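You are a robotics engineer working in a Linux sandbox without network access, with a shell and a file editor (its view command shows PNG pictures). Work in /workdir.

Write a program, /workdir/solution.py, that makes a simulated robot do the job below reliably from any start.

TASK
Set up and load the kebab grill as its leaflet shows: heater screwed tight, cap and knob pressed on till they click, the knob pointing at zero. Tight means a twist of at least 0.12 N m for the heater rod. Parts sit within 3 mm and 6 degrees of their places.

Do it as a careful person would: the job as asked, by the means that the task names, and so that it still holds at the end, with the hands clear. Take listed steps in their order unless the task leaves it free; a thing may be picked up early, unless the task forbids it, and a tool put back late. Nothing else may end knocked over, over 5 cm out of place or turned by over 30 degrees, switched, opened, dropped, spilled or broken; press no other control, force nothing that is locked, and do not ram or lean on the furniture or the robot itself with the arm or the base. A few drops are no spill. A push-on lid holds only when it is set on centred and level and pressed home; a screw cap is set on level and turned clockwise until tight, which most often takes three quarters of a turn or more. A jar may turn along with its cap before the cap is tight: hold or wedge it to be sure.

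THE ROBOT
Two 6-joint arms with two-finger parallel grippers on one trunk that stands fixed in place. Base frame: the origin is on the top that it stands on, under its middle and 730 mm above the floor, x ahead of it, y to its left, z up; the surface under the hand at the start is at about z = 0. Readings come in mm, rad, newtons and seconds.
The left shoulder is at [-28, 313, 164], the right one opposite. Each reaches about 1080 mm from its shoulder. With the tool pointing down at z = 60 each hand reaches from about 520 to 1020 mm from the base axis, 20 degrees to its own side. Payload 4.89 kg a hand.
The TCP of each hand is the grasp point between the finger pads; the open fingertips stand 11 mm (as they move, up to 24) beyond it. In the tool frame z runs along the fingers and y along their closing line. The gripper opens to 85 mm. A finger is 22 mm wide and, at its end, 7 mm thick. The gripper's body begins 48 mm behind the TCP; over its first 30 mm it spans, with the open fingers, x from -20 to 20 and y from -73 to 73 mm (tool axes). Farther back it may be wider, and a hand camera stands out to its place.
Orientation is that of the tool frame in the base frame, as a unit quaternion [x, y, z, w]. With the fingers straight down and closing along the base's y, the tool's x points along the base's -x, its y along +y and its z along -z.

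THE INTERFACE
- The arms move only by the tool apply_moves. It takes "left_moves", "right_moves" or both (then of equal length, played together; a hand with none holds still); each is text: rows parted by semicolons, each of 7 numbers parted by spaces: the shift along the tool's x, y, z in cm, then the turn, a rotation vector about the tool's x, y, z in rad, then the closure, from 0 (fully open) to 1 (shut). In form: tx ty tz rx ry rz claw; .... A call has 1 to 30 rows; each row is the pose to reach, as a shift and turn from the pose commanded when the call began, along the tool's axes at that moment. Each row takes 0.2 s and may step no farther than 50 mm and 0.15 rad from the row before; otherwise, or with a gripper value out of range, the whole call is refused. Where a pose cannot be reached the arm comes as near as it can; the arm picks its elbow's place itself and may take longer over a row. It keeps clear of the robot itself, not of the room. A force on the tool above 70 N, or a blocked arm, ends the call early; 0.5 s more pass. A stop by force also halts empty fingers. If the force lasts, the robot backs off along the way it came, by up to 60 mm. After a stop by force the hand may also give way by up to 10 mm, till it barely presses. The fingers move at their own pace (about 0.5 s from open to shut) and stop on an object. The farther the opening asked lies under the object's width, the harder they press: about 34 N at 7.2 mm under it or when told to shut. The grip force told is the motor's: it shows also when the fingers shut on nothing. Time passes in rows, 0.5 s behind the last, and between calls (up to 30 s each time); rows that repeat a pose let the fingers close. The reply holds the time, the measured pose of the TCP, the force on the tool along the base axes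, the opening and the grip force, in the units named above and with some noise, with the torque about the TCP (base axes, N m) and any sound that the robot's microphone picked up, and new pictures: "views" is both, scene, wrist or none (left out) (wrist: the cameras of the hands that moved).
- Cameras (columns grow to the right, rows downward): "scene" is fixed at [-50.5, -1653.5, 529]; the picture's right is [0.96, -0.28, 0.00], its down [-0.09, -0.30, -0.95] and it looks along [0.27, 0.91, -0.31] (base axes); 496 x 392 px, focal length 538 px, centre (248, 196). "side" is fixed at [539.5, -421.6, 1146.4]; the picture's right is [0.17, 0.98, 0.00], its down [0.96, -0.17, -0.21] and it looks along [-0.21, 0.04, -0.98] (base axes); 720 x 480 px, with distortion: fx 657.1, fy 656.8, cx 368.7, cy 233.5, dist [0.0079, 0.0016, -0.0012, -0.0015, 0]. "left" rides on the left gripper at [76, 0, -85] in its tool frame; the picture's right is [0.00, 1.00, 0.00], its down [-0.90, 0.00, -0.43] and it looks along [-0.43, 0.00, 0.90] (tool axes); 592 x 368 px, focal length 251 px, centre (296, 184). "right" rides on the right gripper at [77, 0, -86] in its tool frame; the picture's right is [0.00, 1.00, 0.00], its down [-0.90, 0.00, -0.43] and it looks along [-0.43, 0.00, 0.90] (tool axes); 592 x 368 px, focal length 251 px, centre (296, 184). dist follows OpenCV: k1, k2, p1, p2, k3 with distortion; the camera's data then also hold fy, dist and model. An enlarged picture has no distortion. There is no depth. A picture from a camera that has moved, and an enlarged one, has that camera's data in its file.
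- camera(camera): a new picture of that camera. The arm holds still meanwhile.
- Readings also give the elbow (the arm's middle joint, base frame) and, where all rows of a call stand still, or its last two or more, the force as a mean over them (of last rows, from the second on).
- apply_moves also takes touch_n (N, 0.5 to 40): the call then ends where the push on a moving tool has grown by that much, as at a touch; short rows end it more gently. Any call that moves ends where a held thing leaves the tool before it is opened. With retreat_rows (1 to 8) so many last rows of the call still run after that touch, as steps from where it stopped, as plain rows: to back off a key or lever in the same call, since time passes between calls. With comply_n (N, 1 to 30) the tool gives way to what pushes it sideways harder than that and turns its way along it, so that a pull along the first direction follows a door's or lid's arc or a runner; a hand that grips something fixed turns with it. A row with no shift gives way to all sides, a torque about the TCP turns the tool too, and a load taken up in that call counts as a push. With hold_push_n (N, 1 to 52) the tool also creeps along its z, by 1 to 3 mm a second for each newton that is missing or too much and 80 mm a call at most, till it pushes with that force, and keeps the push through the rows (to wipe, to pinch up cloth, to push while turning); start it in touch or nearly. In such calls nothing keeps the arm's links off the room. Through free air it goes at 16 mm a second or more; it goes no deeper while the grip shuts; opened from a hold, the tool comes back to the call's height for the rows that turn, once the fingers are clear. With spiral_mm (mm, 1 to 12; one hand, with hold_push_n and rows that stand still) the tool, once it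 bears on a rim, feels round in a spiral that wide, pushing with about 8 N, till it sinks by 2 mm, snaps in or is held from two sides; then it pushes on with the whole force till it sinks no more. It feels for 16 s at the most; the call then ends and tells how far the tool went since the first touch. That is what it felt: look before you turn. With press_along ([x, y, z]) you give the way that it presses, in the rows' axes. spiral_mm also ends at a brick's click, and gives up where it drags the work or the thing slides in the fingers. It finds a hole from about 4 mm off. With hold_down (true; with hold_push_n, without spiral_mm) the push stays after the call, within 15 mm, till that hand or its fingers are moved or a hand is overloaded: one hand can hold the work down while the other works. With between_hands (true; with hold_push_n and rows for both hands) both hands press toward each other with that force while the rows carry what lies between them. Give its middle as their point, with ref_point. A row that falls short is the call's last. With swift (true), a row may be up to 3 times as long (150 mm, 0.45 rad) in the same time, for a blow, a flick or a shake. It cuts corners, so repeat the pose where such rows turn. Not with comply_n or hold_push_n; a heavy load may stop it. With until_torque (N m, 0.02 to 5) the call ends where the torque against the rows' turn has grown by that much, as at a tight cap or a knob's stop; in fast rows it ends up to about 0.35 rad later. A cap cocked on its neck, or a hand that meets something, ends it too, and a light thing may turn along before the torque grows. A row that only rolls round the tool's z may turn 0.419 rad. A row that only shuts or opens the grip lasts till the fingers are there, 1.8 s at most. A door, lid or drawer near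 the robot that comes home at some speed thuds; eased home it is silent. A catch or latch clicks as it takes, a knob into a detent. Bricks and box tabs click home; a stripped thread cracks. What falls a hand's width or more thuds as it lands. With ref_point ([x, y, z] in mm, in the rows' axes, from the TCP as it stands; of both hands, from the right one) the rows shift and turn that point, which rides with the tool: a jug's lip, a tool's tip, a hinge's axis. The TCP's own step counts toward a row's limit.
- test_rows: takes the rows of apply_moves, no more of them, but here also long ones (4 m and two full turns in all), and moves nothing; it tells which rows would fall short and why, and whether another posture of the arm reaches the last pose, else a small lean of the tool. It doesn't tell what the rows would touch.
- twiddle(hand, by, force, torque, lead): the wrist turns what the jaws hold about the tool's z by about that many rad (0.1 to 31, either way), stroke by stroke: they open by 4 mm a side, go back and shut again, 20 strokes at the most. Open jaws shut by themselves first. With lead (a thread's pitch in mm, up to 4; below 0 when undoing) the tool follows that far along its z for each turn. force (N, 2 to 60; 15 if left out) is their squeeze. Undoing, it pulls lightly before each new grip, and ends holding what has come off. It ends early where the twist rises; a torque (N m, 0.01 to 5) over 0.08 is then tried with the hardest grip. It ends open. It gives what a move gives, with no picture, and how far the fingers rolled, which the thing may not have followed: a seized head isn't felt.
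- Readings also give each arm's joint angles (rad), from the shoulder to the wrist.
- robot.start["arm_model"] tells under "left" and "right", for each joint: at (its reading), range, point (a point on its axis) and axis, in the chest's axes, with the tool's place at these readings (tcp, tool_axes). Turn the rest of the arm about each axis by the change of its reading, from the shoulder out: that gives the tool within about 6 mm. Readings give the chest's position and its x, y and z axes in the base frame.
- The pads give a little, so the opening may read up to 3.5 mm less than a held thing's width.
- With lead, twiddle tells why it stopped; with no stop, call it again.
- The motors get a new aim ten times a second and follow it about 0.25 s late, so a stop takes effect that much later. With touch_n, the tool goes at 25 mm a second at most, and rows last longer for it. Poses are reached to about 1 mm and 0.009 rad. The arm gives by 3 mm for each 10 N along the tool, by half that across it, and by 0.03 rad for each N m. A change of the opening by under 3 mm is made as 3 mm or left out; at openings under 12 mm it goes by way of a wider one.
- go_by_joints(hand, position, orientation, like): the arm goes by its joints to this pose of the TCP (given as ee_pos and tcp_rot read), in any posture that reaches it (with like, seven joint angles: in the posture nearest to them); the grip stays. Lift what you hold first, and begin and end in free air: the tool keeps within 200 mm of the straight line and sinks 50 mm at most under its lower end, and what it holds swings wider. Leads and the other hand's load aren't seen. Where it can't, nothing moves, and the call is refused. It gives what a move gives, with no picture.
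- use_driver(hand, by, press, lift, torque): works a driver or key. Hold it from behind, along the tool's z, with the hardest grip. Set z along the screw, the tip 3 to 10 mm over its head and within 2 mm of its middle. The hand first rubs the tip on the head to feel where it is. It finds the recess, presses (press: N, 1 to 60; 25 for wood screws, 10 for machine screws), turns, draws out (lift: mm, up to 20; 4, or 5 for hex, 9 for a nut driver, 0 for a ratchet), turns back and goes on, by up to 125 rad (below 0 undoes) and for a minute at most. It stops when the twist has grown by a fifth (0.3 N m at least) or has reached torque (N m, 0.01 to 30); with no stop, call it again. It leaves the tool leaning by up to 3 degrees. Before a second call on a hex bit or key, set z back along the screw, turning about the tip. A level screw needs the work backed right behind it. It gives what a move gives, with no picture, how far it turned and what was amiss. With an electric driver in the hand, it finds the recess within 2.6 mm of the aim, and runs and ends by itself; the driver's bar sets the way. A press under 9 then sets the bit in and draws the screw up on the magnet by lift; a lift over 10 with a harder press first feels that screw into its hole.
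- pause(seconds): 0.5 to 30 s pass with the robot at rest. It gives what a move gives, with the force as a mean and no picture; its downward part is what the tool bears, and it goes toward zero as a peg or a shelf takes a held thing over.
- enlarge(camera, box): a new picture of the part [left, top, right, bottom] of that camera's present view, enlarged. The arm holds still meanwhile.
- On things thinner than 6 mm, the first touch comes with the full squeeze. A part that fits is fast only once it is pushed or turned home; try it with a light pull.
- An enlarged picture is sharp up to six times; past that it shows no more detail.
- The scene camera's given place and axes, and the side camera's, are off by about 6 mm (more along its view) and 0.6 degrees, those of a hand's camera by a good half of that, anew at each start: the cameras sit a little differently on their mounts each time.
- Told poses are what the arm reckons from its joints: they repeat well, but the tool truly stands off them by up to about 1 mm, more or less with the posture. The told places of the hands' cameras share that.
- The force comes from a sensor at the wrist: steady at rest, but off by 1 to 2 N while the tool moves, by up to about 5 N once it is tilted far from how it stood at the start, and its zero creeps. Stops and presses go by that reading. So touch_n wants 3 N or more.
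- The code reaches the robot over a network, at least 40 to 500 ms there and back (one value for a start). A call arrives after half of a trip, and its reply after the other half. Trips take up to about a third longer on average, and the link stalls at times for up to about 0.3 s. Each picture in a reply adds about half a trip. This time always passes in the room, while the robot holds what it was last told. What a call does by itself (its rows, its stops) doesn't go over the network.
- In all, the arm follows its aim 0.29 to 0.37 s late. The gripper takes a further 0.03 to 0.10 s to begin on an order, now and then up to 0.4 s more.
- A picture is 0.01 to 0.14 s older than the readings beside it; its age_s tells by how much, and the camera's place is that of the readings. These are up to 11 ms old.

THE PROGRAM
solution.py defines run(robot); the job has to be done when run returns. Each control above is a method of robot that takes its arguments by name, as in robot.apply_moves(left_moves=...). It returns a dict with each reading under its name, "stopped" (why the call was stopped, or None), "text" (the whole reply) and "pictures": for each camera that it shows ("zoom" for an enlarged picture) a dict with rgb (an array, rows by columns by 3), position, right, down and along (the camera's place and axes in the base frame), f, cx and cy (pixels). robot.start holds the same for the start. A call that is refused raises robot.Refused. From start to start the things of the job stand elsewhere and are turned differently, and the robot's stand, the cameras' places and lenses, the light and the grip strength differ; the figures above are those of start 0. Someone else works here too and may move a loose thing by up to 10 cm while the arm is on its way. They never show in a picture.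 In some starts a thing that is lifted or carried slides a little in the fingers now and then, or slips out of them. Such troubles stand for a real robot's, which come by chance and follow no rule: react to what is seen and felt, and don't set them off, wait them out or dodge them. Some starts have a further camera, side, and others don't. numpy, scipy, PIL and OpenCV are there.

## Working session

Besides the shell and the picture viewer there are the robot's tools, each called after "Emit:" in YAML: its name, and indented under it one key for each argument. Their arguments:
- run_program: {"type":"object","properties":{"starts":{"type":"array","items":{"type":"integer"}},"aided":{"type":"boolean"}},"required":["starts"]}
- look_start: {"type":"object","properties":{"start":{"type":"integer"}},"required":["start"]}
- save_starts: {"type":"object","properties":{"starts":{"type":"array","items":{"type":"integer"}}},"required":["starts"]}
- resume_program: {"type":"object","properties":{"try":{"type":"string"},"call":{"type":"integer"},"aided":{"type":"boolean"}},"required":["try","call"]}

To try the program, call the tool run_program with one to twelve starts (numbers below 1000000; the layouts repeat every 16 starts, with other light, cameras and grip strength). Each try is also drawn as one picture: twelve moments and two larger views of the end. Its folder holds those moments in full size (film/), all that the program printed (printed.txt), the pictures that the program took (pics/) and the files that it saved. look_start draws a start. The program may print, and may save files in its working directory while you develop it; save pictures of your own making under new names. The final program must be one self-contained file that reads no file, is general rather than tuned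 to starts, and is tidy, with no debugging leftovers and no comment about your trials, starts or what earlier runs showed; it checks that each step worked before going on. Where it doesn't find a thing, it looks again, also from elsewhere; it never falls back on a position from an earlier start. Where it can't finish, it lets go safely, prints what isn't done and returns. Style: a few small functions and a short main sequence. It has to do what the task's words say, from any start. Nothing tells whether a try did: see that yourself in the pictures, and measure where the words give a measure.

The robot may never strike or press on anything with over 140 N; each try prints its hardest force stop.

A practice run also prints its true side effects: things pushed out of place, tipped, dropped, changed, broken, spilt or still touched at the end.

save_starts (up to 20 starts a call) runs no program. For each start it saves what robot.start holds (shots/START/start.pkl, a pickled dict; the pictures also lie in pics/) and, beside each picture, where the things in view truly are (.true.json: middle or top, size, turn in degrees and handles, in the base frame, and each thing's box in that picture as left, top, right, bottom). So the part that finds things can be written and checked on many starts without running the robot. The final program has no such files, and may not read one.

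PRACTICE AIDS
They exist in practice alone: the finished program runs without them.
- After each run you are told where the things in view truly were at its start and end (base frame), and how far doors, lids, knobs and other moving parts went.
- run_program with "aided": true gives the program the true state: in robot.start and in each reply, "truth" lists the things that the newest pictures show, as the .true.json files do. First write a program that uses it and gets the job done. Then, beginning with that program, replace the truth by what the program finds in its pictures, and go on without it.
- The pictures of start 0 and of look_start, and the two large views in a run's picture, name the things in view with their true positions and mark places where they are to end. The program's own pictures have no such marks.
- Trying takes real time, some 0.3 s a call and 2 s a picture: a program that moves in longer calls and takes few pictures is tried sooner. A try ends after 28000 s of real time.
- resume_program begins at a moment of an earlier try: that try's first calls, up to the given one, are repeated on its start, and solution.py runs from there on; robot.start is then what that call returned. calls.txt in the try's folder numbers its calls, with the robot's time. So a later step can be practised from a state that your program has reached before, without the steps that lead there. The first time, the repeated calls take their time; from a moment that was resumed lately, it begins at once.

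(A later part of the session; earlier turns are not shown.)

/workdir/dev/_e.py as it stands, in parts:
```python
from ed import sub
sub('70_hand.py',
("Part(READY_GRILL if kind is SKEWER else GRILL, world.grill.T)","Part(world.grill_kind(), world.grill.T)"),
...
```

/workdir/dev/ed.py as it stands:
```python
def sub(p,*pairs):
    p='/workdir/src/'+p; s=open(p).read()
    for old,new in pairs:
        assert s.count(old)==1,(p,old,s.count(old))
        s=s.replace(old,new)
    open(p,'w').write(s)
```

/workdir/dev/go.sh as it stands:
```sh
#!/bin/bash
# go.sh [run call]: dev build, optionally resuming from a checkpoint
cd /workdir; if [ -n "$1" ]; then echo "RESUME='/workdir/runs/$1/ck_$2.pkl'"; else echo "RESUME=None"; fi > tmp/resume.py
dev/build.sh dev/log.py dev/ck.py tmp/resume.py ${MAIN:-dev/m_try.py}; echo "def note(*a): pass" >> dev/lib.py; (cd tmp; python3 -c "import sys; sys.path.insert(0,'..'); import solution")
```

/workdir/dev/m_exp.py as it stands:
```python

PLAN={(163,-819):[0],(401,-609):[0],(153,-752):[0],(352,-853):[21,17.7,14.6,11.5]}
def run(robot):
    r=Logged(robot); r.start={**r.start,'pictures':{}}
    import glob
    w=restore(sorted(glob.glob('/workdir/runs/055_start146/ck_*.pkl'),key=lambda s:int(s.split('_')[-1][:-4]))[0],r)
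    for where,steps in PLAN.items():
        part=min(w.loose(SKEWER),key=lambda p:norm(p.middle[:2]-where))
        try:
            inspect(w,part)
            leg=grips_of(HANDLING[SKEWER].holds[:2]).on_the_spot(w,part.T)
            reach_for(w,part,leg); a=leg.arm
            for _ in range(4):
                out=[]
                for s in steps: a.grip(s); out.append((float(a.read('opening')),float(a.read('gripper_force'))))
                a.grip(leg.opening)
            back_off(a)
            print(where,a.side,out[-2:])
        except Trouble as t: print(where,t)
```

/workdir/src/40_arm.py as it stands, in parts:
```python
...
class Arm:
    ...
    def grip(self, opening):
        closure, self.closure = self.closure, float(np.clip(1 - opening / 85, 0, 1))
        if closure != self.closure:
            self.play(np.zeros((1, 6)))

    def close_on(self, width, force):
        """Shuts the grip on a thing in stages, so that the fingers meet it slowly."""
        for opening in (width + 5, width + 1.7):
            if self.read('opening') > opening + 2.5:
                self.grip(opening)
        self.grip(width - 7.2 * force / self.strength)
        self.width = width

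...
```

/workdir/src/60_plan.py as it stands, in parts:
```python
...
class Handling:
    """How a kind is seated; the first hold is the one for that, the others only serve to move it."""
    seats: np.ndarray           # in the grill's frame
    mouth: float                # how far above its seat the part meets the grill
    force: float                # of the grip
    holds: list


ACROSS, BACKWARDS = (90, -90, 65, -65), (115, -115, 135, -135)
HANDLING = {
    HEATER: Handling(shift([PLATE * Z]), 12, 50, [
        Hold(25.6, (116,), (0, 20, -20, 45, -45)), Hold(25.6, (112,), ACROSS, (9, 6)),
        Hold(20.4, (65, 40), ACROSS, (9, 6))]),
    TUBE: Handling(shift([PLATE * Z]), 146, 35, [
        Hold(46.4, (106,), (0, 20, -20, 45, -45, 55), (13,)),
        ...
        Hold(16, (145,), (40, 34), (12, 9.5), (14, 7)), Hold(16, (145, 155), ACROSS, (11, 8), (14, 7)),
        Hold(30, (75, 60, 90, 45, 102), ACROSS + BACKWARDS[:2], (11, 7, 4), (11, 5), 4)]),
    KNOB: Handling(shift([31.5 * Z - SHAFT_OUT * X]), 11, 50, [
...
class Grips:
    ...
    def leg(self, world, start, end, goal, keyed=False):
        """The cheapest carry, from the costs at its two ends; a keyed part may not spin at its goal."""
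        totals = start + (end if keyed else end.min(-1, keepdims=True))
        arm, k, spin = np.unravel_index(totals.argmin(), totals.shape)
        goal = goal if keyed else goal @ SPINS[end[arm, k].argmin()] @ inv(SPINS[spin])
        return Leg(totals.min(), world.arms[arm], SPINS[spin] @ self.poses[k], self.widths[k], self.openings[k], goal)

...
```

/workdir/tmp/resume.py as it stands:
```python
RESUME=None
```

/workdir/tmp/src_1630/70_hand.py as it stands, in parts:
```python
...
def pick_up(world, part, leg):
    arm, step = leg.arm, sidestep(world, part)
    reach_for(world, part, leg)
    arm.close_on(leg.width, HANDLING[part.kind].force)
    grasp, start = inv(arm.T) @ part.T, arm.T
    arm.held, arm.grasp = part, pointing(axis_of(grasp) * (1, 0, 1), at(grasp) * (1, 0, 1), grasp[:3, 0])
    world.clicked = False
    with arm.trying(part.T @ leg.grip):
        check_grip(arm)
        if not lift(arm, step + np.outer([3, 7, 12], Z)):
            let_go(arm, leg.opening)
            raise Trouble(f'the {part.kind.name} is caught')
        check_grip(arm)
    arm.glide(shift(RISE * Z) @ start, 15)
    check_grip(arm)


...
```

```bash
cd /workdir; cat src/50_world.py src/55_survey.py; ls runs | tail -30; cat dev/grips.py; cat dev/final.py
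```

```text
class World:
    """The robot, and all that it knows of the table: the parts, the room's relief, and the finer one of the ground."""
    CORNER, SIZE, UNSEEN, BOARD = np.array([-300, -1500]), np.array([1100, 2600]), 300, 10

    def __init__(self, robot):
        self.robot, self.readings = robot, dict(robot.start)
        self.wide = dict(robot.start['pictures'])
        self.left, self.right = self.arms = [Arm(self, 'left'), Arm(self, 'right')]
        self.grill, self.parts, self.lost, self.mirages = None, [], [], []
        self.searched, self.clicked = [], False
        self.bounds, self.sill = np.array([[-420, -1300], [720, 560]], float), np.zeros((0, 7))
        self.grounds = np.full((3, *self.SIZE // 4), np.nan, np.float32)
        self.scan([])

    def call(self, name, **arguments):
        try:
            reply = getattr(self.robot, name)(**arguments)
        except self.robot.Refused as refusal:
            raise Trouble(f'{name} was refused: {refusal}')
        self.readings.update(reply)
        self.clicked |= any(sound in reply.get('heard', '') for sound in ('snap', 'click'))
        return reply

    def all(self, kind):
        return [part for part in self.parts if part.kind is kind]

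    def loose(self, kind):
        return [part for part in self.all(kind) if not part.placed]

    def missing(self, kind):
        return STOCK[kind][0] - len(self.all(kind))

    def besides(self, part):
        return [other for other in self.parts if other is not part]

    def lose(self, part):
        """Strikes off a part that is no longer where it was thought to be."""
        self.parts.remove(part)
        self.lost.append(part)

    def solids(self):
        standing = [part for part in self.parts if all(part is not arm.held for arm in self.arms)]
        return np.vstack([MAST, self.sill] + [part.solids() for part in standing])

    def robot_spheres(self):
        mast = [(*(c[:3] + (c[3:6] - c[:3]) * t), c[6] + 3) for c in MAST[:3]
                for t in np.linspace(0, 1, int(norm(c[3:6] - c[:3]) / 25))]
        return np.vstack([mast] + [arm.spheres() for arm in self.arms])

    def unknown(self, points, gap):
        """Which points lie on none of the known parts."""
        result = np.ones(len(points), bool)
        for part in self.parts:
            near = np.flatnonzero(norm(points - part.middle, axis=1) < part.kind.length / 2 + 2 * part.kind.radius + 40)
            result[near] &= cylinder_distance(points[near], part.solids()) > gap * (1 + part.kind.clear)
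        return result

    def scan(self, pairs):
        """Maps the table from pairs of high views; a point counts if more pairs bear it out than see through it."""
        scans = [(a, levelled(stereo(a, b, middle, 0.4 * a.depth(middle), a.depth(middle) + 80)))
                 for a, b, middle in pairs]
        self.points = np.vstack([np.zeros((0, 3))] + [off_robot(surface[::3], view) for view, surface in scans])
        self.votes = sum((agreement(self.points, *scan) for scan in scans), np.zeros(len(self.points)))
        self.map_room()

    def map_room(self):
        """Builds the reliefs of all that is not a known part, less high specks; what no view has reached is high."""
        self.points[~self.unknown(self.points, 14), 2] = 0
        cells = self.SIZE // 10
        heights = height_map(self.points[self.votes >= 2], self.CORNER, cells, 10, 0.75, 3)
        places = self.CORNER + 10 * grid(*map(np.arange, cells)).reshape(*cells, 2)
        self.seen = ndimage.binary_fill_holes(ndimage.binary_closing(np.isfinite(heights), iterations=2))
        far = np.min([norm(places - arm.base[:2], axis=-1) for arm in self.arms], 0) > 300
        heights = ndimage.grey_opening(np.nan_to_num(heights), 2)
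        patches = ndimage.label(heights > 70)[0]
        heights[(np.bincount(patches.ravel())[patches] < 10) & (heights > 180)] = 0
        heights[~self.seen & far & (places[..., 0] > 250)] = self.UNSEEN
        lowest, median, highest = np.sort(self.grounds, 0)
        self.ground = np.where(np.isnan(highest), lowest, median)
        close = ndimage.map_coordinates(np.isfinite(self.ground), np.indices(cells) * 2.5, order=0)
        self.room = Relief(np.where(heights > np.where(close, 70, 20), heights, -1), self.CORNER, 10, 100)
        ground = np.minimum(np.nan_to_num(self.ground), 80)
        self.floor = Relief(np.select([ground < 5.5, ground < 17], [-1, self.BOARD], ground), self.CORNER, 4, 24)

    def see_through(self, a, b, middle):
        """Gives the surface that two more views show, and takes votes from the room's points in front of it."""
        surface = stereo(a, b, middle, 0.5 * a.depth(middle), (a.depth(middle) + middle[2]) * 1.2)
        tall = self.points[:, 2] > 15
        self.votes[tall] += 2 * np.minimum(agreement(self.points[tall], a, surface), 0)
        return off_robot(surface[::2], a)

    def scan_closely(self, a, b, middle):
        """Takes the ground's heights around a point from two close views; the last three such scans of a spot count.

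        Doubtful points of the room that float high above this ground are struck off."""
        surface = self.see_through(a, b, middle)
        off_grill = cylinder_distance(surface * (1, 1, 0), self.grill.solids()) > 8
        bare = surface[self.unknown(surface, 6) & off_grill]
        shown, heights = (height_map(points, self.CORNER, self.ground.shape, 4, 0.4, 4) for points in (surface, bare))
        below = ndimage.map_coordinates(shown, (self.points[:, :2] - self.CORNER).T / 4, order=0, cval=np.nan)
        self.votes[(self.votes == 2) & (self.points[:, 2] > below + 150)] = 0
        nearest = ndimage.distance_transform_edt(np.isnan(heights), return_distances=False, return_indices=True)
        around = np.minimum(ndimage.minimum_filter(heights[tuple(nearest)], 7), self.BOARD)
        filled = np.where(np.isnan(heights), around, heights)
        shown = ndimage.binary_fill_holes(ndimage.binary_closing(np.isfinite(shown), iterations=3))
        newest = [ndimage.median_filter(filled, 3), *self.grounds[:2]]
        self.grounds = np.where(ndimage.binary_erosion(shown, iterations=2), np.float32(newest), self.grounds)
        self.map_room()

    def doubt_ground(self, part):
        """Forgets the bumps in the ground right beside a part, as the wood's grain can feign them."""
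        places = grid(*map(np.arange, self.ground.shape), [0]) * 4 + np.r_[self.CORNER, part.middle[2]]
        near = cylinder_distance(places, part.solids()).reshape(self.ground.shape) < 25
        self.grounds[:, near] = 0
        self.map_room()

    def scanned(self, points):
        """Which points lie over ground that has been seen from close by."""
        cells = np.moveaxis((points[..., :2] - self.CORNER) / 4, -1, 0)
        return ndimage.map_coordinates(np.isfinite(self.ground), cells, order=0)

    def obstacles(self, arm, other=None):
        """The distance function of all that an arm has to keep clear of; the other arm rests unless it is given."""
        solids = np.vstack([self.solids(), arm.other.cylinders(arm.other.resting()) if other is None else other])
        low = solids[:, [2, 5]].max(1) + solids[:, 6] < 200

        def distance(points):
            inside = np.minimum(points[..., :2] - self.bounds[0], self.bounds[1] - points[..., :2]).min(-1)
            heights, near = points[..., 2], points[..., 2] < 290
            gaps = np.min([inside, heights, cylinder_distance(points, solids[~low]), self.room.distance(points)], 0)
            low_gaps = cylinder_distance(points[near], solids[low]), self.floor.distance(points[near])
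            gaps[near] = np.min([gaps[near], *low_gaps], 0)
            return gaps
        return distance

    def credit(self, part):
        """How far a sighting is to be trusted: less so among tall things, upside down, or where others proved false."""
        if sum(overlap(part, [mirage]) for mirage in self.mirages if mirage.kind is part.kind) > 1:
            return 0
        crowded = (self.room.height(part.middle + (part.kind.radius + 25) * ring(24)) > 60).mean() > 0.35
        return 0.5 if crowded else 0.8 if part.T[2, 2] < -0.8 else 1

    def take_stock(self, kinds, views, box):
        for kind in kinds:
            self.parts += detect(kind, views, box, self.parts, self.missing(kind), self.credit)
            self.map_room()

    def stations(self, arm, middle, distance, base, wish):
        """Pairs of joint angles from which an arm's camera sees a point, with their costs."""
        angles = grid(rad([0, 18, 36]), circle(8), circle(12))
        angles = angles[(angles[:, 0] > 0) | (angles[:, 1] == 0)]
        sights = turn(Z, angles[:, 1]) @ turn(Y, angles[:, 0]) @ turn(Z, angles[:, 2] - angles[:, 1]) @ DOWN
        tools = [shift(middle) @ sights @ shift([s * base / 2, 0, -distance]) @ turn(X, -rad(11)) @ inv(CAMERA)
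                 for s in (-1, 1)]
        q = joints_for(arm.side, np.stack(tools, 1))
        cost = wish(sights) + 0.5 * np.abs(q[:, 0] - arm.q) @ (1, 1, 1, 0.5, 0.5, 0.3)
        low, high = arm.yaw_range(arm.q[0], self.solids())
        usable = (np.abs(q[:, 0] - q[:, 1]).max(1) < 0.7) & (low < q[:, 0, 0]) & (q[:, 0, 0] < high)
        return [(cost[k], arm, q[k]) for k in np.flatnonzero(usable)]

    def look(self, middle, distance, widths, arms=None, base=60, wish=lambda sights: 12 * (1 + sights[:, 2, 2])):
        """Views of a point from a hand's camera, from one place or from two that lie `base` apart."""
        arms = arms or self.arms
        clear = {arm: self.obstacles(arm) for arm in arms}
        options = [(cost + more / 30, arm, q) for arm in arms for more in (0, 70, 160)
                   for cost, arm, q in self.stations(arm, middle, distance + more, base, wish)]
        for _, arm, q in sorted(options, key=lambda option: option[0]):
            if self.in_sight(arm, q, middle) and arm.clearance(q, clear[arm], 85).min() > 12:
                break
        else:
            raise Trouble('no place to look from')
        if len(self.parts) > 1:
            arm.other.rest()
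        arm.travel(q[0])
        arm.grip(85)
        views = [arm.photo(middle, width) if width else arm.photo() for width in widths]
        if base:
            arm.follow([arm.q, q[1]])
            views += [arm.photo(middle, width) if width else arm.photo() for width in widths]
        return views

    def in_sight(self, arm, q, middle):
        """Whether neither the robot nor a tall part stands between a point and an arm's camera at these joints."""
        links, tools = skeleton(arm.side, q)
        line = middle + (at(tools @ CAMERA)[:, None] - middle) * np.linspace(0.2, 0.9, 12)[:, None]
        tall = [part.solids() for part in self.parts
                if part.upright and part.kind.length > 100 and norm((part.middle - middle)[:2]) > 20]
        solids = np.vstack([MAST, arm.other.cylinders(arm.other.resting())] + tall)
        gaps = [cylinder_distance(line, solids)] + [segment_distance(line, a, b) - r for a, b, r in links[:6]]
        return np.min(gaps) > 12

    def fence_in(self):
        """Bounds the arms' room by the walls and the window sill, which show too poorly to be mapped."""
        x, y, _ = at(self.grill.T)
        self.bounds[1] = x + 345, max(y + 900, 540)
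        self.sill = cylinder((x + 355, y - 1500, 255), (x + 355, y + 1500, 255), 60)[None]

    def grill_kind(self):
        """What the grill looks like by now."""
        return READY_GRILL if sum(cup.placed for cup in self.all(CUP)) == len(PEGS) else GRILL

    def move_grill(self, T):
        """Notes the grill's new pose, for it and for what sits on it."""
        change = T @ inv(self.grill.T)
        for part in self.parts:
            part.T = change @ part.T if part.placed else part.T


def off_robot(points, view):
    """The points that do not lie on the robot as it stood for a view."""
    for *centre, radius in view.robot[view.robot[:, 2] - view.robot[:, 3] < World.UNSEEN]:
        points = points[norm(points - centre, axis=1) > radius + 15]
    return points[points[:, 2] > -15]


# ---------------------------------------------------------------- taking stock

def best_grill(views, spots, attitudes, others=(), kind=GRILL):
    rough = [part for view, T in product(views, attitudes) for part in search(GRILL, [T], spots, [view], 2, 8)]
    fits = [refine(Part(kind, part.T), views, 12, 0.08, others, (1, 1, 0, 0, 0, 1), rounds=5) for part in rough]
    return max(fits, key=lambda fit: fit.score)


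def find_grill(world, yaws):
    """Finds the grill from high above, with the shoulders at these yaws, or at others if need be."""
    for more in (0, 0.4, -0.4):
        for arm, yaw in zip(world.arms, np.add(yaws, more)):
            arm.travel(np.array([yaw, 0.05, 0.9, 0.95, np.pi / 2, yaw]))
        views = [arm.photo() for arm in world.arms]
        spots = grid(np.arange(200, 560, 8), np.arange(-800, 400, 8), [0])
        world.grill = best_grill(views, spots, [np.eye(4)])
        if world.grill.score > 0.14:
            world.grill.placed = True
            world.parts = [world.grill]
            world.fence_in()
            return
    raise Trouble('the grill was not found')


def check_grill(world):
    """Looks whether the grill has been moved or turned."""
    T, turns = world.grill.T, np.linspace(-0.33, 0.33, 7)
    views = world.look(at(T) + PLATE * Z, 380, [520], base=0)
    spots = at(T) + grid(*[np.arange(-112, 113, 8)] * 2, [0])
    fit = best_grill(views, spots, pose(T[:3, :3]) @ turn(Z, turns), world.besides(world.grill), world.grill_kind())
    note('grill', fit.score, at(fit.T) - at(T), np.degrees(rotvec(inv(T) @ fit.T))[2])
    if fit.score > 0.25 and norm(at(fit.T) - at(T)) + 100 * norm(rotvec(inv(T) @ fit.T)) > 3:
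        world.move_grill(fit.T)


def calibrate(world, arm):
    """Finds how an arm's camera sits on its mount, from views of the grill from all round."""
    views, middle = [], at(world.grill.T) + PLATE * Z
    for k in range(5):
        wanted = turn(Z, 2.5 * k) @ turn(Y, rad(20)) @ turn(Z, -1.25 * k) @ DOWN
        views += world.look(middle, 230 + 110 * (k % 2), [390], [arm], 0,
                            lambda sights: 12 * norm(rotvec(inv(wanted) @ sights), axis=1))
    arm.mount = mount_error(views, world.grill)
    return views


def usual_box(world, kind):
    """Where a kind is likely to lie: the skewers right of the grill, the other parts left of it."""
    y = world.grill.middle[1]
    return [(0, y - 600), (640, y + 200)] if kind is SKEWER else [(-40, y + 40), (690, y + 620)]


def survey(world, yaws):
    """Maps the table, calibrates both cameras and takes stock of all parts but the tube; gives the table's views."""
    find_grill(world, yaws)
    pairs, y = [], world.grill.middle[1]
    for offset in (390, 130, -130, -390):
        arm = world.left if offset > 0 and y < -300 else world.right
        if arm is world.right:
            world.left.rest()
        middle = np.array([330, y + offset, 0])
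        views = world.look(middle, 560, [None, 780], [arm], 70,
                           lambda sights: 12 * (1 + sights[:, 2, 2]) + 8 * (1 - abs(sights[:, 0, 0])))
        pairs += [(*views[::2], middle), (*views[1::2], middle)]
    views = [view for pair in pairs for view in pair[:2]]
    world.scan(pairs)
    world.take_stock(list(STOCK)[:-1], views, usual_box(world, CUP))
    close = calibrate(world, world.right) + calibrate(world, world.left)
    for view in views + close:
        view.T = view.told @ getattr(world, view.side).mount
    world.grill.T = refine(world.grill, close, 10, 0.05, free=(1, 1, 0, 0, 0, 1), rounds=6).T
    world.parts = [world.grill]
    world.scan(pairs)
    for kind in (kind for kind in STOCK if kind is not TUBE):
        world.take_stock([kind], views, usual_box(world, kind))
    return views
051_start130
051_start131
051_start134
051_start144
051_start145
051_start152
052_start132
052_start135
052_start137
052_start138
052_start139
052_start142
053_start143
053_start147
053_start154
053_start156
053_start160
053_start168
054_start154
054_start168
055_start146
055_start148
055_start149
055_start150
055_start170
055_start184
056_start146
057_start146
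058_start146
059_start146
import re,sys,glob
for r in sorted(sum((glob.glob(f'/workdir/runs/{a}*') for a in sys.argv[1:]),[])):
    try: L=open(r+'/log.txt').read().split('\n')
    except OSError: continue
    st=[l.split()[1] for l in L if l.startswith('strength')]; out=[]; cur=None; kind=None
    for l in L:
        if l.startswith('check '): kind=l.split()[1]; cur=[]; out.append((kind,cur))
        elif cur is not None and (m:=re.match(r'#(\d+) apply_moves (\w+).*last=\[.* ([\d.]+)\] t=.* o=([\d.]+) g=([\d.]+)',l)):
            if float(m[5])>3: cur.append((int(m[1]),float(m[4]),float(m[5])))
    meat=[f"{c[0][0]}:o{min(x[1] for x in c):.0f}-{max(x[1] for x in c):.0f} g{max(x[2] for x in c):.0f}" for k,c in out if k=='skewer' and c and c[0][1]>20]
    hand=[round(max(x[2] for x in c)) for k,c in out if k=='skewer' and c and c[0][1]<=20]
    print(r.split('/')[-1],st,'meat',meat,'handle',hand and (min(hand),max(hand)))
"""Builds the final solution.py: the sources without the note lines."""
import glob,ast,re,sys
text=''.join(open(f).read() for f in sorted(glob.glob('/workdir/src/[0-8]*.py')))
lines=[l for l in text.split('\n') if not l.lstrip().startswith('note(')]
text='\n'.join(lines)
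text=re.sub(r'except Trouble as (\w+):\n( +)(?!.*\b\1\b)',lambda m:m[0],text)
tree=ast.parse(text)
# unused "as name" in handlers
for h in sorted((n for n in ast.walk(tree) if isinstance(n,ast.ExceptHandler) and n.name),key=lambda n:-n.lineno):
    if not any(isinstance(x,ast.Name) and x.id==h.name for b in h.body for x in ast.walk(b)):
        lines[h.lineno-1]=lines[h.lineno-1].replace(' as '+h.name,'')
text='\n'.join(lines); tree=ast.parse(text)
words=re.findall(r'\w+',text)
for n in ast.walk(tree):
    names=[]
    if isinstance(n,(ast.FunctionDef,ast.ClassDef)): names=[n.name]
    if isinstance(n,(ast.Import,ast.ImportFrom)): names=[a.asname or a.name for a in n.names]
    if isinstance(n,ast.Name) and isinstance(n.ctx,ast.Store): names=[n.id]
    if isinstance(n,ast.Attribute) and isinstance(n.ctx,ast.Store): names=[n.attr]
    for x in names:
        if words.count(x)<2 and not x.startswith('__') and x not in('run','_'): print('unused',x)
for fn in (n for n in ast.walk(tree) if isinstance(n,ast.FunctionDef)):
    st={x.id for x in ast.walk(fn) if isinstance(x,ast.Name) and isinstance(x.ctx,ast.Store)}|{a.arg for a in fn.args.args}
    ld={x.id for x in ast.walk(fn) if isinstance(x,ast.Name) and isinstance(x.ctx,ast.Load)}
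    if st-ld-{'_','self'}: print('unused in',fn.name,st-ld-{'_','self'})
for i,l in enumerate(text.split('\n')):
    if len(l)>120: print('long',i+1)
assert 'note(' not in text
open(sys.argv[1] if len(sys.argv)>1 else '/workdir/tmp/final.py','w').write(text); print(len(text.split('\n')),'lines')
```

```bash
cd /workdir; python3 dev/grips.py 04 05 | cut -c1-200; grep -n "SKEWER = \|SKEWER=" -A6 src/30_see.py src/20_view.py | head -30
```

```text
040_start23 ['44.5', '49.3'] meat [] handle []
040_start26 ['33.6', '34.0'] meat [] handle []
041_start19 ['23.2', '23.3'] meat [] handle []
041_start24 ['42.6', '40.6'] meat [] handle []
042_start19 ['23.2', '21.3'] meat [] handle []
042_start24 ['42.6', '40.6'] meat [] handle []
043_start23 ['44.5', '49.3'] meat [] handle []
043_start24 ['42.6', '40.7'] meat ['521:o28-28 g15', '739:o28-28 g14'] handle (18, 23)
043_start28 ['33.1', '32.8'] meat [] handle []
043_start29 ['18.0', '18.5'] meat ['821:o29-29 g23'] handle (16, 20)
043_start30 ['48.8', '46.8'] meat ['573:o28-28 g14', '949:o28-28 g12'] handle (13, 18)
043_start31 ['22.6', '20.6'] meat [] handle []
044_start32 ['28.0', '34.6'] meat ['598:o29-29 g24', '674:o29-29 g25', '780:o29-29 g25', '957:o28-28 g20'] handle (20, 28)
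044_start37 ['19.3', '19.5'] meat ['564:o28-28 g21', '757:o28-28 g17', '847:o29-29 g22'] handle (19, 28)
044_start39 ['49.4', '49.5'] meat ['694:o29-29 g17', '809:o29-29 g12'] handle (15, 21)
044_start40 ['34.2', '34.4'] meat ['559:o28-28 g15', '621:o29-29 g20'] handle (16, 21)
044_start44 ['35.1', '35.2'] meat ['672:o28-28 g15', '793:o28-28 g18', '922:o29-29 g20'] handle (15, 20)
044_start47 ['28.7', '29.1'] meat ['569:o29-29 g23', '626:o29-29 g27', '687:o29-29 g22', '799:o28-28 g22', '927:o28-28 g20'] handle (21, 23)
045_start34 ['36.8', '37.3'] meat ['504:o29-29 g26', '561:o28-28 g18', '704:o28-28 g19', '915:o29-29 g24'] handle (21, 26)
045_start35 ['21.0', '23.0'] meat ['591:o29-29 g18', '659:o29-30 g18', '779:o28-28 g16', '843:o29-29 g18', '948:o28-28 g16', '1086:o28-28 g16'] handle (16, 18)
045_start41 ['19.4', '19.5'] meat ['614:o28-28 g20', '737:o28-28 g24', '797:o28-28 g24', '859:o29-29 g24'] handle (16, 20)
045_start42 ['23.5', '24.9'] meat ['644:o28-28 g20', '873:o28-28 g21', '931:o29-29 g25'] handle (21, 32)
045_start53 ['34.1', '29.0'] meat [] handle []
045_start56 ['30.5', '29.3'] meat ['533:o29-29 g24', '591:o29-29 g21', '650:o29-29 g23', '879:o29-29 g24'] handle (19, 24)
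046_start33 ['19.5', '20.3'] meat ['497:o29-29 g27', '568:o28-28 g27', '800:o28-29 g27'] handle (17, 22)
046_start36 ['37.7', '37.7'] meat ['562:o29-29 g21', '627:o29-29 g21', '829:o29-29 g21', '975:o28-28 g15'] handle (15, 18)
046_start38 ['39.0', '38.7'] meat [] handle (18, 18)
046_start43 ['32.5', '33.2'] meat ['631:o29-29 g19', '697:o28-28 g13', '759:o28-28 g16', '825:o28-29 g16', '1022:o29-29 g19'] handle (15, 19)
046_start53 ['34.1', '30.5'] meat ['528:o28-28 g22', '733:o28-28 g19', '827:o28-28 g20'] handle (24, 27)
046_start58 ['35.5', '34.6'] meat ['624:o28-28 g16', '703:o28-28 g13', '889:o28-28 g13'] handle (15, 18)
047_start102 ['36.0', '35.6'] meat ['132:o29-29 g20', '596:o29-29 g19', '681:o29-29 g19', '960:o28-29 g16', '985:o29-29 g17'] handle (16, 18)
047_start104 ['23.0', '24.9'] meat ['577:o28-28 g17', '679:o29-29 g18', '741:o29-29 g19', '869:o28-28 g18'] handle (18, 21)
047_start107 ['32.4', '33.7'] meat ['503:o28-28 g17', '564:o28-28 g16', '666:o28-28 g20', '911:o28-28 g16', '976:o28-28 g17'] handle (16, 23)
047_start109 ['34.7', '43.9'] meat ['510:o28-28 g15', '663:o29-29 g19', '919:o28-28 g13', '1060:o29-29 g20', '1088:o28-28 g16'] handle (15, 24)
047_start110 ['29.7', '31.5'] meat ['675:o29-29 g24', '735:o29-29 g24', '932:o28-28 g22'] handle (19, 26)
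047_start111 ['21.3', '19.6'] meat ['619:o28-28 g18'] handle (18, 24)
048_start112 ['48.3', '52.1'] meat ['657:o28-28 g12', '712:o28-28 g16', '784:o28-28 g20', '983:o23-23 g40'] handle (17, 26)
048_start114 ['37.1', '32.8'] meat ['565:o28-28 g26', '630:o27-28 g25', '808:o28-28 g24'] handle (25, 31)
048_start115 ['43.5', '41.4'] meat ['722:o29-29 g21', '787:o28-30 g21', '844:o29-29 g20', '884:o29-29 g21', '949:o29-29 g19', '1220:o29-29 g21'] handle (16, 20)
048_start117 ['27.6', '27.3'] meat ['518:o29-29 g23', '617:o29-29 g21', '770:o29-29 g21', '891:o29-29 g20'] handle (21, 22)
048_start119 ['32.1', '32.0'] meat ['507:o26-27 g14', '580:o28-28 g22', '669:o29-29 g23', '883:o28-28 g21'] handle (23, 26)
048_start124 ['37.5', '39.6'] meat ['520:o28-28 g16', '643:o28-28 g16', '709:o29-29 g19', '764:o28-28 g17'] handle (16, 20)
049_start128 ['38.5', '39.3'] meat ['642:o29-29 g17', '702:o28-28 g16', '731:o28-28 g12', '791:o29-29 g16', '845:o28-28 g15'] handle (20, 25)
049_start129 ['28.7', '35.4', '34.3', '33.7'] meat [] handle []
049_start133 ['31.0', '29.3'] meat ['586:o28-28 g15', '804:o28-28 g16', '898:o29-29 g18'] handle (19, 24)
049_start136 ['27.4', '25.6'] meat ['528:o28-28 g17', '588:o29-29 g20', '737:o29-29 g20', '805:o29-29 g20', '918:o28-28 g16'] handle (21, 24)
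049_start140 ['23.6', '25.9'] meat ['643:o28-28 g15', '700:o29-29 g13', '819:o28-28 g14', '1090:o30-30 g16'] handle (18, 22)
049_start141 ['39.8', '42.4'] meat ['542:o29-29 g20', '713:o29-29 g17'] handle (22, 30)
050_start129 ['28.5', '35.4'] meat [] handle []
051_start130 ['30.9', '31.1'] meat ['503:o29-29 g19', '563:o29-29 g18', '622:o28-28 g14', '774:o26-27 g33'] handle (18, 25)
051_start131 ['43.2', '46.7'] meat ['554:o29-30 g14', '615:o30-30 g12', '735:o30-30 g10', '792:o29-29 g13', '855:o29-29 g10'] handle (17, 20)
051_start134 ['41.8', '41.7'] meat ['536:o29-29 g17', '909:o29-29 g15'] handle (20, 23)
051_start144 ['22.7', '23.7'] meat ['625:o29-29 g18', '679:o29-29 g20', '789:o28-28 g16', '900:o28-28 g16'] handle (20, 30)
051_start145 ['29.0', '28.6'] meat ['486:o28-28 g14', '548:o29-29 g15', '805:o29-29 g17'] handle (18, 22)
051_start152 ['32.3', '33.3'] meat ['545:o29-29 g15', '636:o29-29 g12', '762:o29-29 g13', '918:o28-28 g10', '984:o29-29 g14'] handle (16, 19)
052_start132 ['43.7', '44.9'] meat ['532:o30-30 g16', '776:o28-28 g9', '849:o30-30 g15'] handle (16, 22)
052_start135 ['36.0', '32.5'] meat ['629:o28-28 g13', '691:o29-29 g13', '817:o29-29 g13'] handle (18, 24)
052_start137 ['33.4', '28.9'] meat ['583:o28-28 g12', '643:o28-28 g16', '701:o29-29 g18', '824:o29-29 g16'] handle (18, 20)
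052_start138 ['34.4', '30.2'] meat ['765:o28-28 g17', '1059:o28-28 g13', '1159:o28-28 g14', '1405:o28-28 g16'] handle (21, 26)
052_start139 ['42.5', '40.2'] meat ['547:o28-28 g8', '607:o28-28 g11', '665:o28-28 g9', '722:o29-29 g15', '953:o28-28 g11'] handle (19, 23)
052_start142 ['24.4', '24.9'] meat ['658:o29-29 g18', '719:o28-28 g15', '831:o28-28 g17'] handle (18, 20)
054_start154 ['42.7', '40.3'] meat ['609:o30-30 g18', '669:o28-28 g9', '706:o29-29 g20', '952:o28-28 g14', '1100:o29-29 g19'] handle (21, 27)
054_start168 ['51.3', '51.6'] meat ['543:o30-30 g15', '631:o28-28 g11', '695:o29-29 g14', '848:o29-29 g15'] handle (18, 24)
055_start146 ['25.8', '24.6'] meat ['533:o29-29 g24', '592:o28-28 g19', '650:o28-28 g21'] handle (18, 21)
055_start148 ['26.8', '28.4'] meat ['570:o29-29 g20', '638:o28-28 g16', '772:o29-29 g20', '836:o28-28 g16', '929:o29-29 g20', '1093:o29-29 g20'] handle (19, 23)
055_start149 ['40.2', '44.0'] meat ['527:o30-30 g16', '785:o28-28 g14', '843:o28-28 g10'] handle (17, 24)
055_start150 ['34.0', '35.1'] meat ['598:o29-29 g20', '902:o28-29 g18', '1001:o29-29 g19'] handle (21, 27)
055_start170 ['34.2', '34.8'] meat ['631:o28-28 g16', '768:o28-28 g16'] handle (21, 27)
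055_start184 ['20.5', '20.2'] meat ['532:o28-28 g23', '627:o28-28 g19', '685:o28-29 g24', '862:o28-28 g19'] handle (15, 20)
057_start146 [] meat [] handle (19, 22)
058_start146 [] meat [] handle (20, 32)
059_start146 [] meat [] handle (20, 32)
src/30_see.py:101:SKEWER = Kind('skewer', [
src/30_see.py-102-    Piece(0, 3, 1, edges=0), Piece(3, 35, 1.9), Piece(35, 60.5, 13.5, colour='red', edges=0),
src/30_see.py-103-    Piece(60.5, 66.3, 14.6, colour='purple', edges=0.6), Piece(66.3, 84, 12, colour='tan', edges=0),
src/30_see.py-104-    Piece(84, 109, 13.5, colour='red', edges=0), Piece(109, 115, 14.2, colour='green', edges=0.6),
src/30_see.py-105-    Piece(115, 133, 11, colour='tan', edges=0), Piece(133, 143, 1.9), Piece(143, 178.5, 7.8, colour='brown')])
src/30_see.py-106-
src/30_see.py-107-
```

```bash
cd /workdir; for r in 056 057 058 059; do echo == $r; cat runs/${r}_start146/printed.txt | head -20; done; ls runs/059_start146
```

```text
== 056
== 057
[ 227. -606.   30.] [(14.4, 18.5), (14.4, 18.5), (14.4, 18.6), (14.4, 19.3)]
[ 401. -607.   15.] [(14.7, 18.8), (14.4, 18.5), (14.7, 18.3), (14.4, 18.4)]
[ 156. -752.   15.] [(15.4, 20.1), (15.4, 21.9), (15.4, 22.0), (15.4, 22.4)]
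[ 163. -818.   15.] [(14.4, 18.4), (14.4, 18.5), (14.4, 17.8), (14.4, 18.6)]
[ 353. -854.   15.] [(14.4, 18.4), (14.4, 18.1), (14.1, 19.0), (14.1, 18.7)]
== 058
(403, -654) the skewer is out of reach
(352, -853) right [(15.4, 1.7), (14.4, 18.8)]
(227, -607) right [(14.7, 0.2), (14.1, 13.0), (13.4, 31.7), (13.4, 32.2)]
(401, -609) right [(15.4, 2.0), (14.4, 29.9)]
(153, -752) right [(15.7, 19.0)]
(163, -819) right [(9.9, 0.1)]
== 059
(163, -819) right [(0.0, 25.8)]
(401, -609) right [(14.1, 32.1)]
(153, -752) right [(14.7, 31.4)]
(352, -853) right [(16.0, 6.9), (15.7, 19.7)]
calls.txt
film
film.png
log.txt
pics
printed.txt
solution.py
```

```bash
cd /workdir; for r in 057 058 059; do echo == $r; grep -E "^check|apply_moves" runs/${r}_start146/log.txt | sed -E 's/^#([0-9]+) apply_moves (\w+).*last=\[.* ([0-9.]+)\] t=.* o=([0-9.]+) g=([0-9.]+)(.*)/\1 \2 c=\3 o=\4 g=\5/' | awk '/^check/{printf "\n%s: ", $2; next} {split($4,a,"="); if (a[2]<24) printf "[%.1f %s %s] ", 85*(1-substr($3,3)), $4, $5}'; echo; done
```

```text
== 057

skewer: [21.2 o=21.1 g=0.1] [17.8 o=17.9 g=0.0] [9.3 o=14.4 g=18.5] [21.2 o=21.8 g=0.0] [17.8 o=17.6 g=0.1] [9.3 o=14.4 g=18.5] [21.2 o=21.8 g=0.1] [17.8 o=17.6 g=0.1] [9.3 o=14.4 g=18.6] [21.2 o=21.8 g=0.0] [17.8 o=17.6 g=0.1] [9.3 o=14.4 g=19.3] 
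skewer: [21.2 o=20.8 g=0.0] [17.8 o=17.6 g=0.1] [9.3 o=14.7 g=18.8] [21.2 o=21.8 g=0.1] [17.8 o=17.6 g=0.1] [9.3 o=14.4 g=18.5] [21.2 o=21.8 g=0.0] [17.8 o=17.6 g=0.0] [9.3 o=14.7 g=18.3] [21.2 o=21.8 g=0.1] [17.8 o=17.6 g=0.1] [9.3 o=14.4 g=18.4] 
skewer: [21.2 o=21.1 g=0.0] [17.8 o=17.9 g=0.1] [9.3 o=15.4 g=20.1] [21.2 o=20.8 g=0.1] [17.8 o=17.9 g=0.0] [9.3 o=15.4 g=21.9] [21.2 o=20.8 g=0.0] [17.8 o=17.9 g=0.0] [9.3 o=15.4 g=22.0] [21.2 o=20.8 g=0.0] [17.8 o=17.9 g=0.0] [9.3 o=15.4 g=22.4] 
skewer: [21.2 o=20.8 g=0.0] [17.8 o=17.9 g=0.0] [9.3 o=14.4 g=18.4] [21.2 o=21.8 g=0.0] [17.8 o=17.6 g=0.0] [9.3 o=14.4 g=18.5] [21.2 o=21.8 g=0.1] [17.8 o=17.6 g=0.1] [9.3 o=14.4 g=17.8] [21.2 o=20.5 g=0.1] [17.8 o=17.6 g=0.1] [9.3 o=14.4 g=18.6] 
skewer: [21.2 o=20.8 g=0.0] [17.8 o=17.9 g=0.0] [9.3 o=14.4 g=18.4] [21.2 o=21.8 g=0.0] [17.8 o=17.6 g=0.0] [9.3 o=14.4 g=18.1] [21.2 o=20.5 g=0.0] [17.8 o=17.6 g=0.0] [9.3 o=14.1 g=19.0] [21.2 o=21.8 g=0.1] [17.8 o=17.6 g=0.0] [9.3 o=14.1 g=18.7] 
== 058

skewer: [21.2 o=20.8 g=0.1] [17.8 o=17.9 g=0.2] [14.5 o=16.0 g=6.5] [9.3 o=14.4 g=18.0] [21.2 o=21.8 g=0.0] [17.8 o=17.6 g=0.2] [14.5 o=15.4 g=1.2] [9.3 o=14.4 g=19.3] [21.2 o=21.1 g=0.1] [17.8 o=17.3 g=0.0] [14.5 o=14.7 g=2.1] [9.3 o=14.4 g=19.6] [21.2 o=21.1 g=0.1] [17.8 o=17.3 g=0.1] [14.5 o=14.7 g=1.9] [9.3 o=14.4 g=18.4] [21.2 o=21.1 g=0.1] [17.8 o=17.3 g=0.1] [14.5 o=14.7 g=1.0] [9.3 o=14.4 g=19.2] [21.2 o=21.1 g=0.1] [17.8 o=17.3 g=0.1] [14.5 o=15.4 g=1.7] [9.3 o=14.4 g=18.8] 
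skewer: [21.2 o=20.8 g=0.1] [17.8 o=17.9 g=0.0] [14.5 o=16.3 g=7.2] [11.9 o=15.7 g=17.8] [8.5 o=14.1 g=32.4] [0.0 o=14.1 g=31.8] [21.2 o=20.8 g=0.1] [17.8 o=17.6 g=0.1] [14.5 o=14.7 g=0.1] [11.9 o=14.1 g=12.5] [8.5 o=14.1 g=31.5] [0.0 o=13.4 g=32.4] [21.2 o=20.8 g=0.1] [17.8 o=17.6 g=0.1] [14.5 o=14.7 g=0.0] [11.9 o=14.1 g=11.8] [8.5 o=13.4 g=31.7] [0.0 o=13.4 g=32.0] [21.2 o=20.8 g=0.0] [17.8 o=17.6 g=0.0] [14.5 o=14.7 g=0.0] [11.9 o=14.1 g=11.6] [8.5 o=13.4 g=32.0] [0.0 o=13.4 g=31.8] [21.2 o=20.8 g=0.1] [17.8 o=17.6 g=0.0] [14.5 o=14.7 g=0.0] [11.9 o=14.1 g=12.0] [8.5 o=13.4 g=31.3] [0.0 o=13.4 g=31.9] [21.2 o=20.8 g=0.0] [17.8 o=17.6 g=0.1] [14.5 o=14.7 g=0.2] [11.9 o=14.1 g=13.0] [8.5 o=13.4 g=31.7] [0.0 o=13.4 g=32.2] [23.0 o=23.7 g=0.1] [23.0 o=23.7 g=0.2] 
skewer: [23.0 o=23.7 g=0.1] [23.0 o=23.0 g=0.0] [21.2 o=20.5 g=0.0] [17.8 o=17.3 g=0.0] [14.5 o=16.0 g=6.5] [0.0 o=14.7 g=27.0] [23.0 o=22.7 g=0.0] [21.2 o=19.8 g=0.2] [17.8 o=16.6 g=0.1] [14.5 o=15.7 g=4.5] [0.0 o=14.4 g=29.5] [23.0 o=23.7 g=0.1] [21.2 o=20.5 g=0.0] [17.8 o=17.6 g=0.2] [14.5 o=15.4 g=2.0] [0.0 o=14.4 g=29.1] [23.0 o=23.0 g=0.1] [21.2 o=20.5 g=0.1] [17.8 o=17.3 g=0.2] [14.5 o=15.4 g=2.4] [0.0 o=14.4 g=29.1] [23.0 o=23.0 g=0.1] [21.2 o=20.5 g=0.0] [17.8 o=17.3 g=0.1] [14.5 o=15.4 g=2.7] [0.0 o=14.4 g=25.3] [23.0 o=23.7 g=0.1] [21.2 o=20.5 g=0.0] [17.8 o=17.6 g=0.0] [14.5 o=15.4 g=2.0] [0.0 o=14.4 g=29.9] [23.0 o=23.0 g=0.1] [23.0 o=23.7 g=0.0] [23.0 o=23.7 g=0.1] 
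skewer: [21.2 o=21.1 g=0.0] [17.8 o=17.3 g=0.0] [11.9 o=15.7 g=19.9] [21.2 o=20.8 g=0.0] [17.8 o=17.6 g=0.1] [11.9 o=15.7 g=18.6] [21.2 o=20.8 g=0.1] [17.8 o=17.6 g=0.0] [11.9 o=15.7 g=19.2] [21.2 o=20.8 g=0.1] [17.8 o=17.6 g=0.0] [11.9 o=15.7 g=20.1] [21.2 o=20.8 g=0.0] [17.8 o=17.6 g=0.0] [11.9 o=15.7 g=19.1] [21.2 o=20.8 g=0.0] [17.8 o=17.6 g=0.0] [11.9 o=15.7 g=19.0] 
skewer: [21.2 o=20.8 g=0.0] [17.8 o=17.9 g=0.1] [9.3 o=9.9 g=0.1] [21.2 o=20.8 g=0.1] [17.8 o=17.9 g=0.0] [9.3 o=9.9 g=0.0] [21.2 o=20.8 g=0.0] [17.8 o=17.9 g=0.0] [9.3 o=9.9 g=0.0] [21.2 o=20.8 g=0.1] [17.8 o=17.9 g=0.1] [9.3 o=9.9 g=0.0] [21.2 o=21.1 g=0.0] [17.8 o=17.9 g=0.1] [9.3 o=9.9 g=0.0] [21.2 o=21.1 g=0.0] [17.8 o=17.9 g=0.1] [9.3 o=9.9 g=0.1] 
== 059

skewer: [0.0 o=0.0 g=25.7] [0.0 o=0.0 g=25.6] [0.0 o=0.0 g=25.6] [0.0 o=0.0 g=25.8] [23.0 o=23.0 g=0.0] [23.0 o=23.0 g=0.1] 
skewer: [23.0 o=23.0 g=0.0] [23.0 o=23.0 g=0.1] [0.0 o=14.7 g=31.5] [23.0 o=23.7 g=0.0] [0.0 o=14.1 g=32.0] [23.0 o=23.0 g=0.1] [0.0 o=14.1 g=31.8] [23.0 o=23.0 g=0.1] [0.0 o=14.1 g=32.1] [23.0 o=23.0 g=0.0] [23.0 o=23.0 g=0.0] [23.0 o=23.0 g=0.1] 
skewer: [0.0 o=14.7 g=31.7] [0.0 o=14.7 g=32.1] [0.0 o=14.7 g=31.4] [0.0 o=14.7 g=31.4] 
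skewer: [21.2 o=20.8 g=0.0] [17.8 o=17.9 g=0.0] [14.5 o=16.0 g=6.7] [11.9 o=15.7 g=17.6] [21.2 o=20.8 g=0.0] [17.8 o=17.6 g=0.1] [14.5 o=16.0 g=6.8] [11.9 o=15.7 g=17.2] [21.2 o=20.8 g=0.1] [17.8 o=17.6 g=0.0] [14.5 o=16.0 g=7.0] [11.9 o=15.7 g=17.9] [21.2 o=20.8 g=0.1] [17.8 o=17.6 g=0.1] [14.5 o=16.0 g=6.9] [11.9 o=15.7 g=19.7] 
```

```bash
cd /workdir/dev; cp -r ../src ../tmp/src_2100; cat > _a.py <<'E'
from ed import sub
sub('40_arm.py',("""    def close_on(self, width, force):
        \"\"\"Shuts the grip on a thing in stages, so that the fingers meet it slowly.\"\"\"""","""    def close_on(self, width, force, least=0):
        \"\"\"Shuts the grip on a thing in stages, so that the fingers meet it slowly.\"\"\""""),
("self.grip(width - 7.2 * force / self.strength)","self.grip(max(width - 7.2 * force / self.strength, least))"))
sub('60_plan.py',("""    force: float                # of the grip
    holds: list
""","""    force: float                # of the grip
    holds: list
    least: float = 0            # the narrowest opening that may be asked for, if a deeper squeeze could crush it
"""),("(11, 7, 4), (11, 5), 4)]),","(11, 7, 4), (11, 5), 4)], 12),"))
sub('70_hand.py',("arm.close_on(leg.width, HANDLING[part.kind].force)","arm.close_on(leg.width, HANDLING[part.kind].force, HANDLING[part.kind].least)"))
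E
python3 _a.py; sed -i 's/^PLAN=.*/PLAN={(227,-607):[21,17.7,12],(401,-609):[21,17.7,12],(153,-752):[21,17.7,12],(352,-853):[21,17.7,12],(163,-819):[21,17.7,12]}/' m_exp.py; MAIN=dev/m_exp.py ./go.sh; diff -r ../src ../tmp/src_2100
```

```text
diff -r ../src/40_arm.py ../tmp/src_2100/40_arm.py
216c216
<     def close_on(self, width, force, least=0):
---
>     def close_on(self, width, force):
221c221
<         self.grip(max(width - 7.2 * force / self.strength, least))
---
>         self.grip(width - 7.2 * force / self.strength)
diff -r ../src/60_plan.py ../tmp/src_2100/60_plan.py
29d28
<     least: float = 0            # the narrowest opening that may be asked for, if a deeper squeeze could crush it
47c46
<         Hold(30, (75, 60, 90, 45, 102), ACROSS + BACKWARDS[:2], (11, 7, 4), (11, 5), 4)], 12),
---
>         Hold(30, (75, 60, 90, 45, 102), ACROSS + BACKWARDS[:2], (11, 7, 4), (11, 5), 4)]),
diff -r ../src/70_hand.py ../tmp/src_2100/70_hand.py
113c113
<     arm.close_on(leg.width, HANDLING[part.kind].force, HANDLING[part.kind].least)
---
>     arm.close_on(leg.width, HANDLING[part.kind].force)
```

Emit:
resume_program:
  try: "055_start146"
  call: 102

```text
start 146: the program ran to its end; ended at 448 s after 126 calls; force stops 0; side effects: none; picture: runs/060_start146/film.png
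truly, at the start (base frame, mm): grill base middle [343.0, -395.0, 38.0], turned -90.0 degrees; drip cup middle [527.0, -42.0, 9.0], turned -68.0 degrees; lamb skewer middle [403.0, -654.0, 15.0], turned -58.0 degrees; drip cup middle [318.0, -211.0, 19.0], turned 171.0 degrees; lamb skewer middle [352.0, -853.0, 15.0], turned 175.0 degrees; drip cup middle [163.0, -201.0, 9.0], turned -67.0 degrees; lamb skewer middle [227.0, -607.0, 29.0], turned 75.0 degrees; drip cup middle [73.0, -84.0, 9.0], turned 143.0 degrees; lamb skewer middle [148.0, -593.0, 15.0], turned -30.0 degrees; drip cup middle [237.0, -82.0, 19.0], turned 90.0 degrees; lamb skewer middle [401.0, -609.0, 15.0], turned -71.0 degrees; drip cup middle [444.0, 95.0, 9.0], turned 4.0 degrees; lamb skewer middle [153.0, -752.0, 15.0], turned -143.0 degrees; drip cup middle [181.0, 15.0, 14.0], turned 4.0 degrees; lamb skewer middle [163.0, -819.0, 15.0], turned 59.0 degrees; drip cup middle [313.0, -11.0, 19.0], turned 90.0 degrees
truly, at the end (base frame, mm): grill base middle [343.0, -395.0, 38.0], turned -90.0 degrees; drip cup middle [527.0, -42.0, 9.0], turned -68.0 degrees; lamb skewer middle [403.0, -654.0, 15.0], turned -58.0 degrees; drip cup middle [318.0, -211.0, 19.0], turned 171.0 degrees; lamb skewer middle [354.0, -853.0, 15.0], turned 176.0 degrees; drip cup middle [163.0, -201.0, 9.0], turned -67.0 degrees; lamb skewer middle [219.0, -609.0, 25.0], turned 115.0 degrees; drip cup middle [73.0, -84.0, 9.0], turned 143.0 degrees; lamb skewer middle [147.0, -593.0, 15.0], turned -30.0 degrees; drip cup middle [237.0, -82.0, 19.0], turned 90.0 degrees; lamb skewer middle [401.0, -609.0, 15.0], turned -71.0 degrees; drip cup middle [444.0, 95.0, 9.0], turned 4.0 degrees; lamb skewer middle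 [155.0, -751.0, 15.0], turned -142.0 degrees; drip cup middle [181.0, 15.0, 14.0], turned 4.0 degrees; lamb skewer middle [164.0, -818.0, 15.0], turned 59.0 degrees; drip cup middle [313.0, -11.0, 19.0], turned 90.0 degrees
(227, -607) right [(17.9, 0.0), (16.0, 16.0)]
(401, -609) the skewer is out of reach
(153, -752) right [(17.9, 0.0), (16.0, 16.3)]
(352, -853) right [(17.6, 0.2), (15.7, 16.1)]
(163, -819) right [(17.9, 0.1), (15.7, 16.9)]
```

```bash
cd /workdir/dev; python3 final.py; ./go.sh; tail -5 ../solution.py
```

```text
2041 lines
    if RESUME: r.start={**r.start,'pictures':{}}
    try: _run(r)
    except Exception: note(traceback.format_exc()); print(traceback.format_exc()[-300:])
    print(r.n,sum(l.startswith('!!') for l in open('log.txt')))
```

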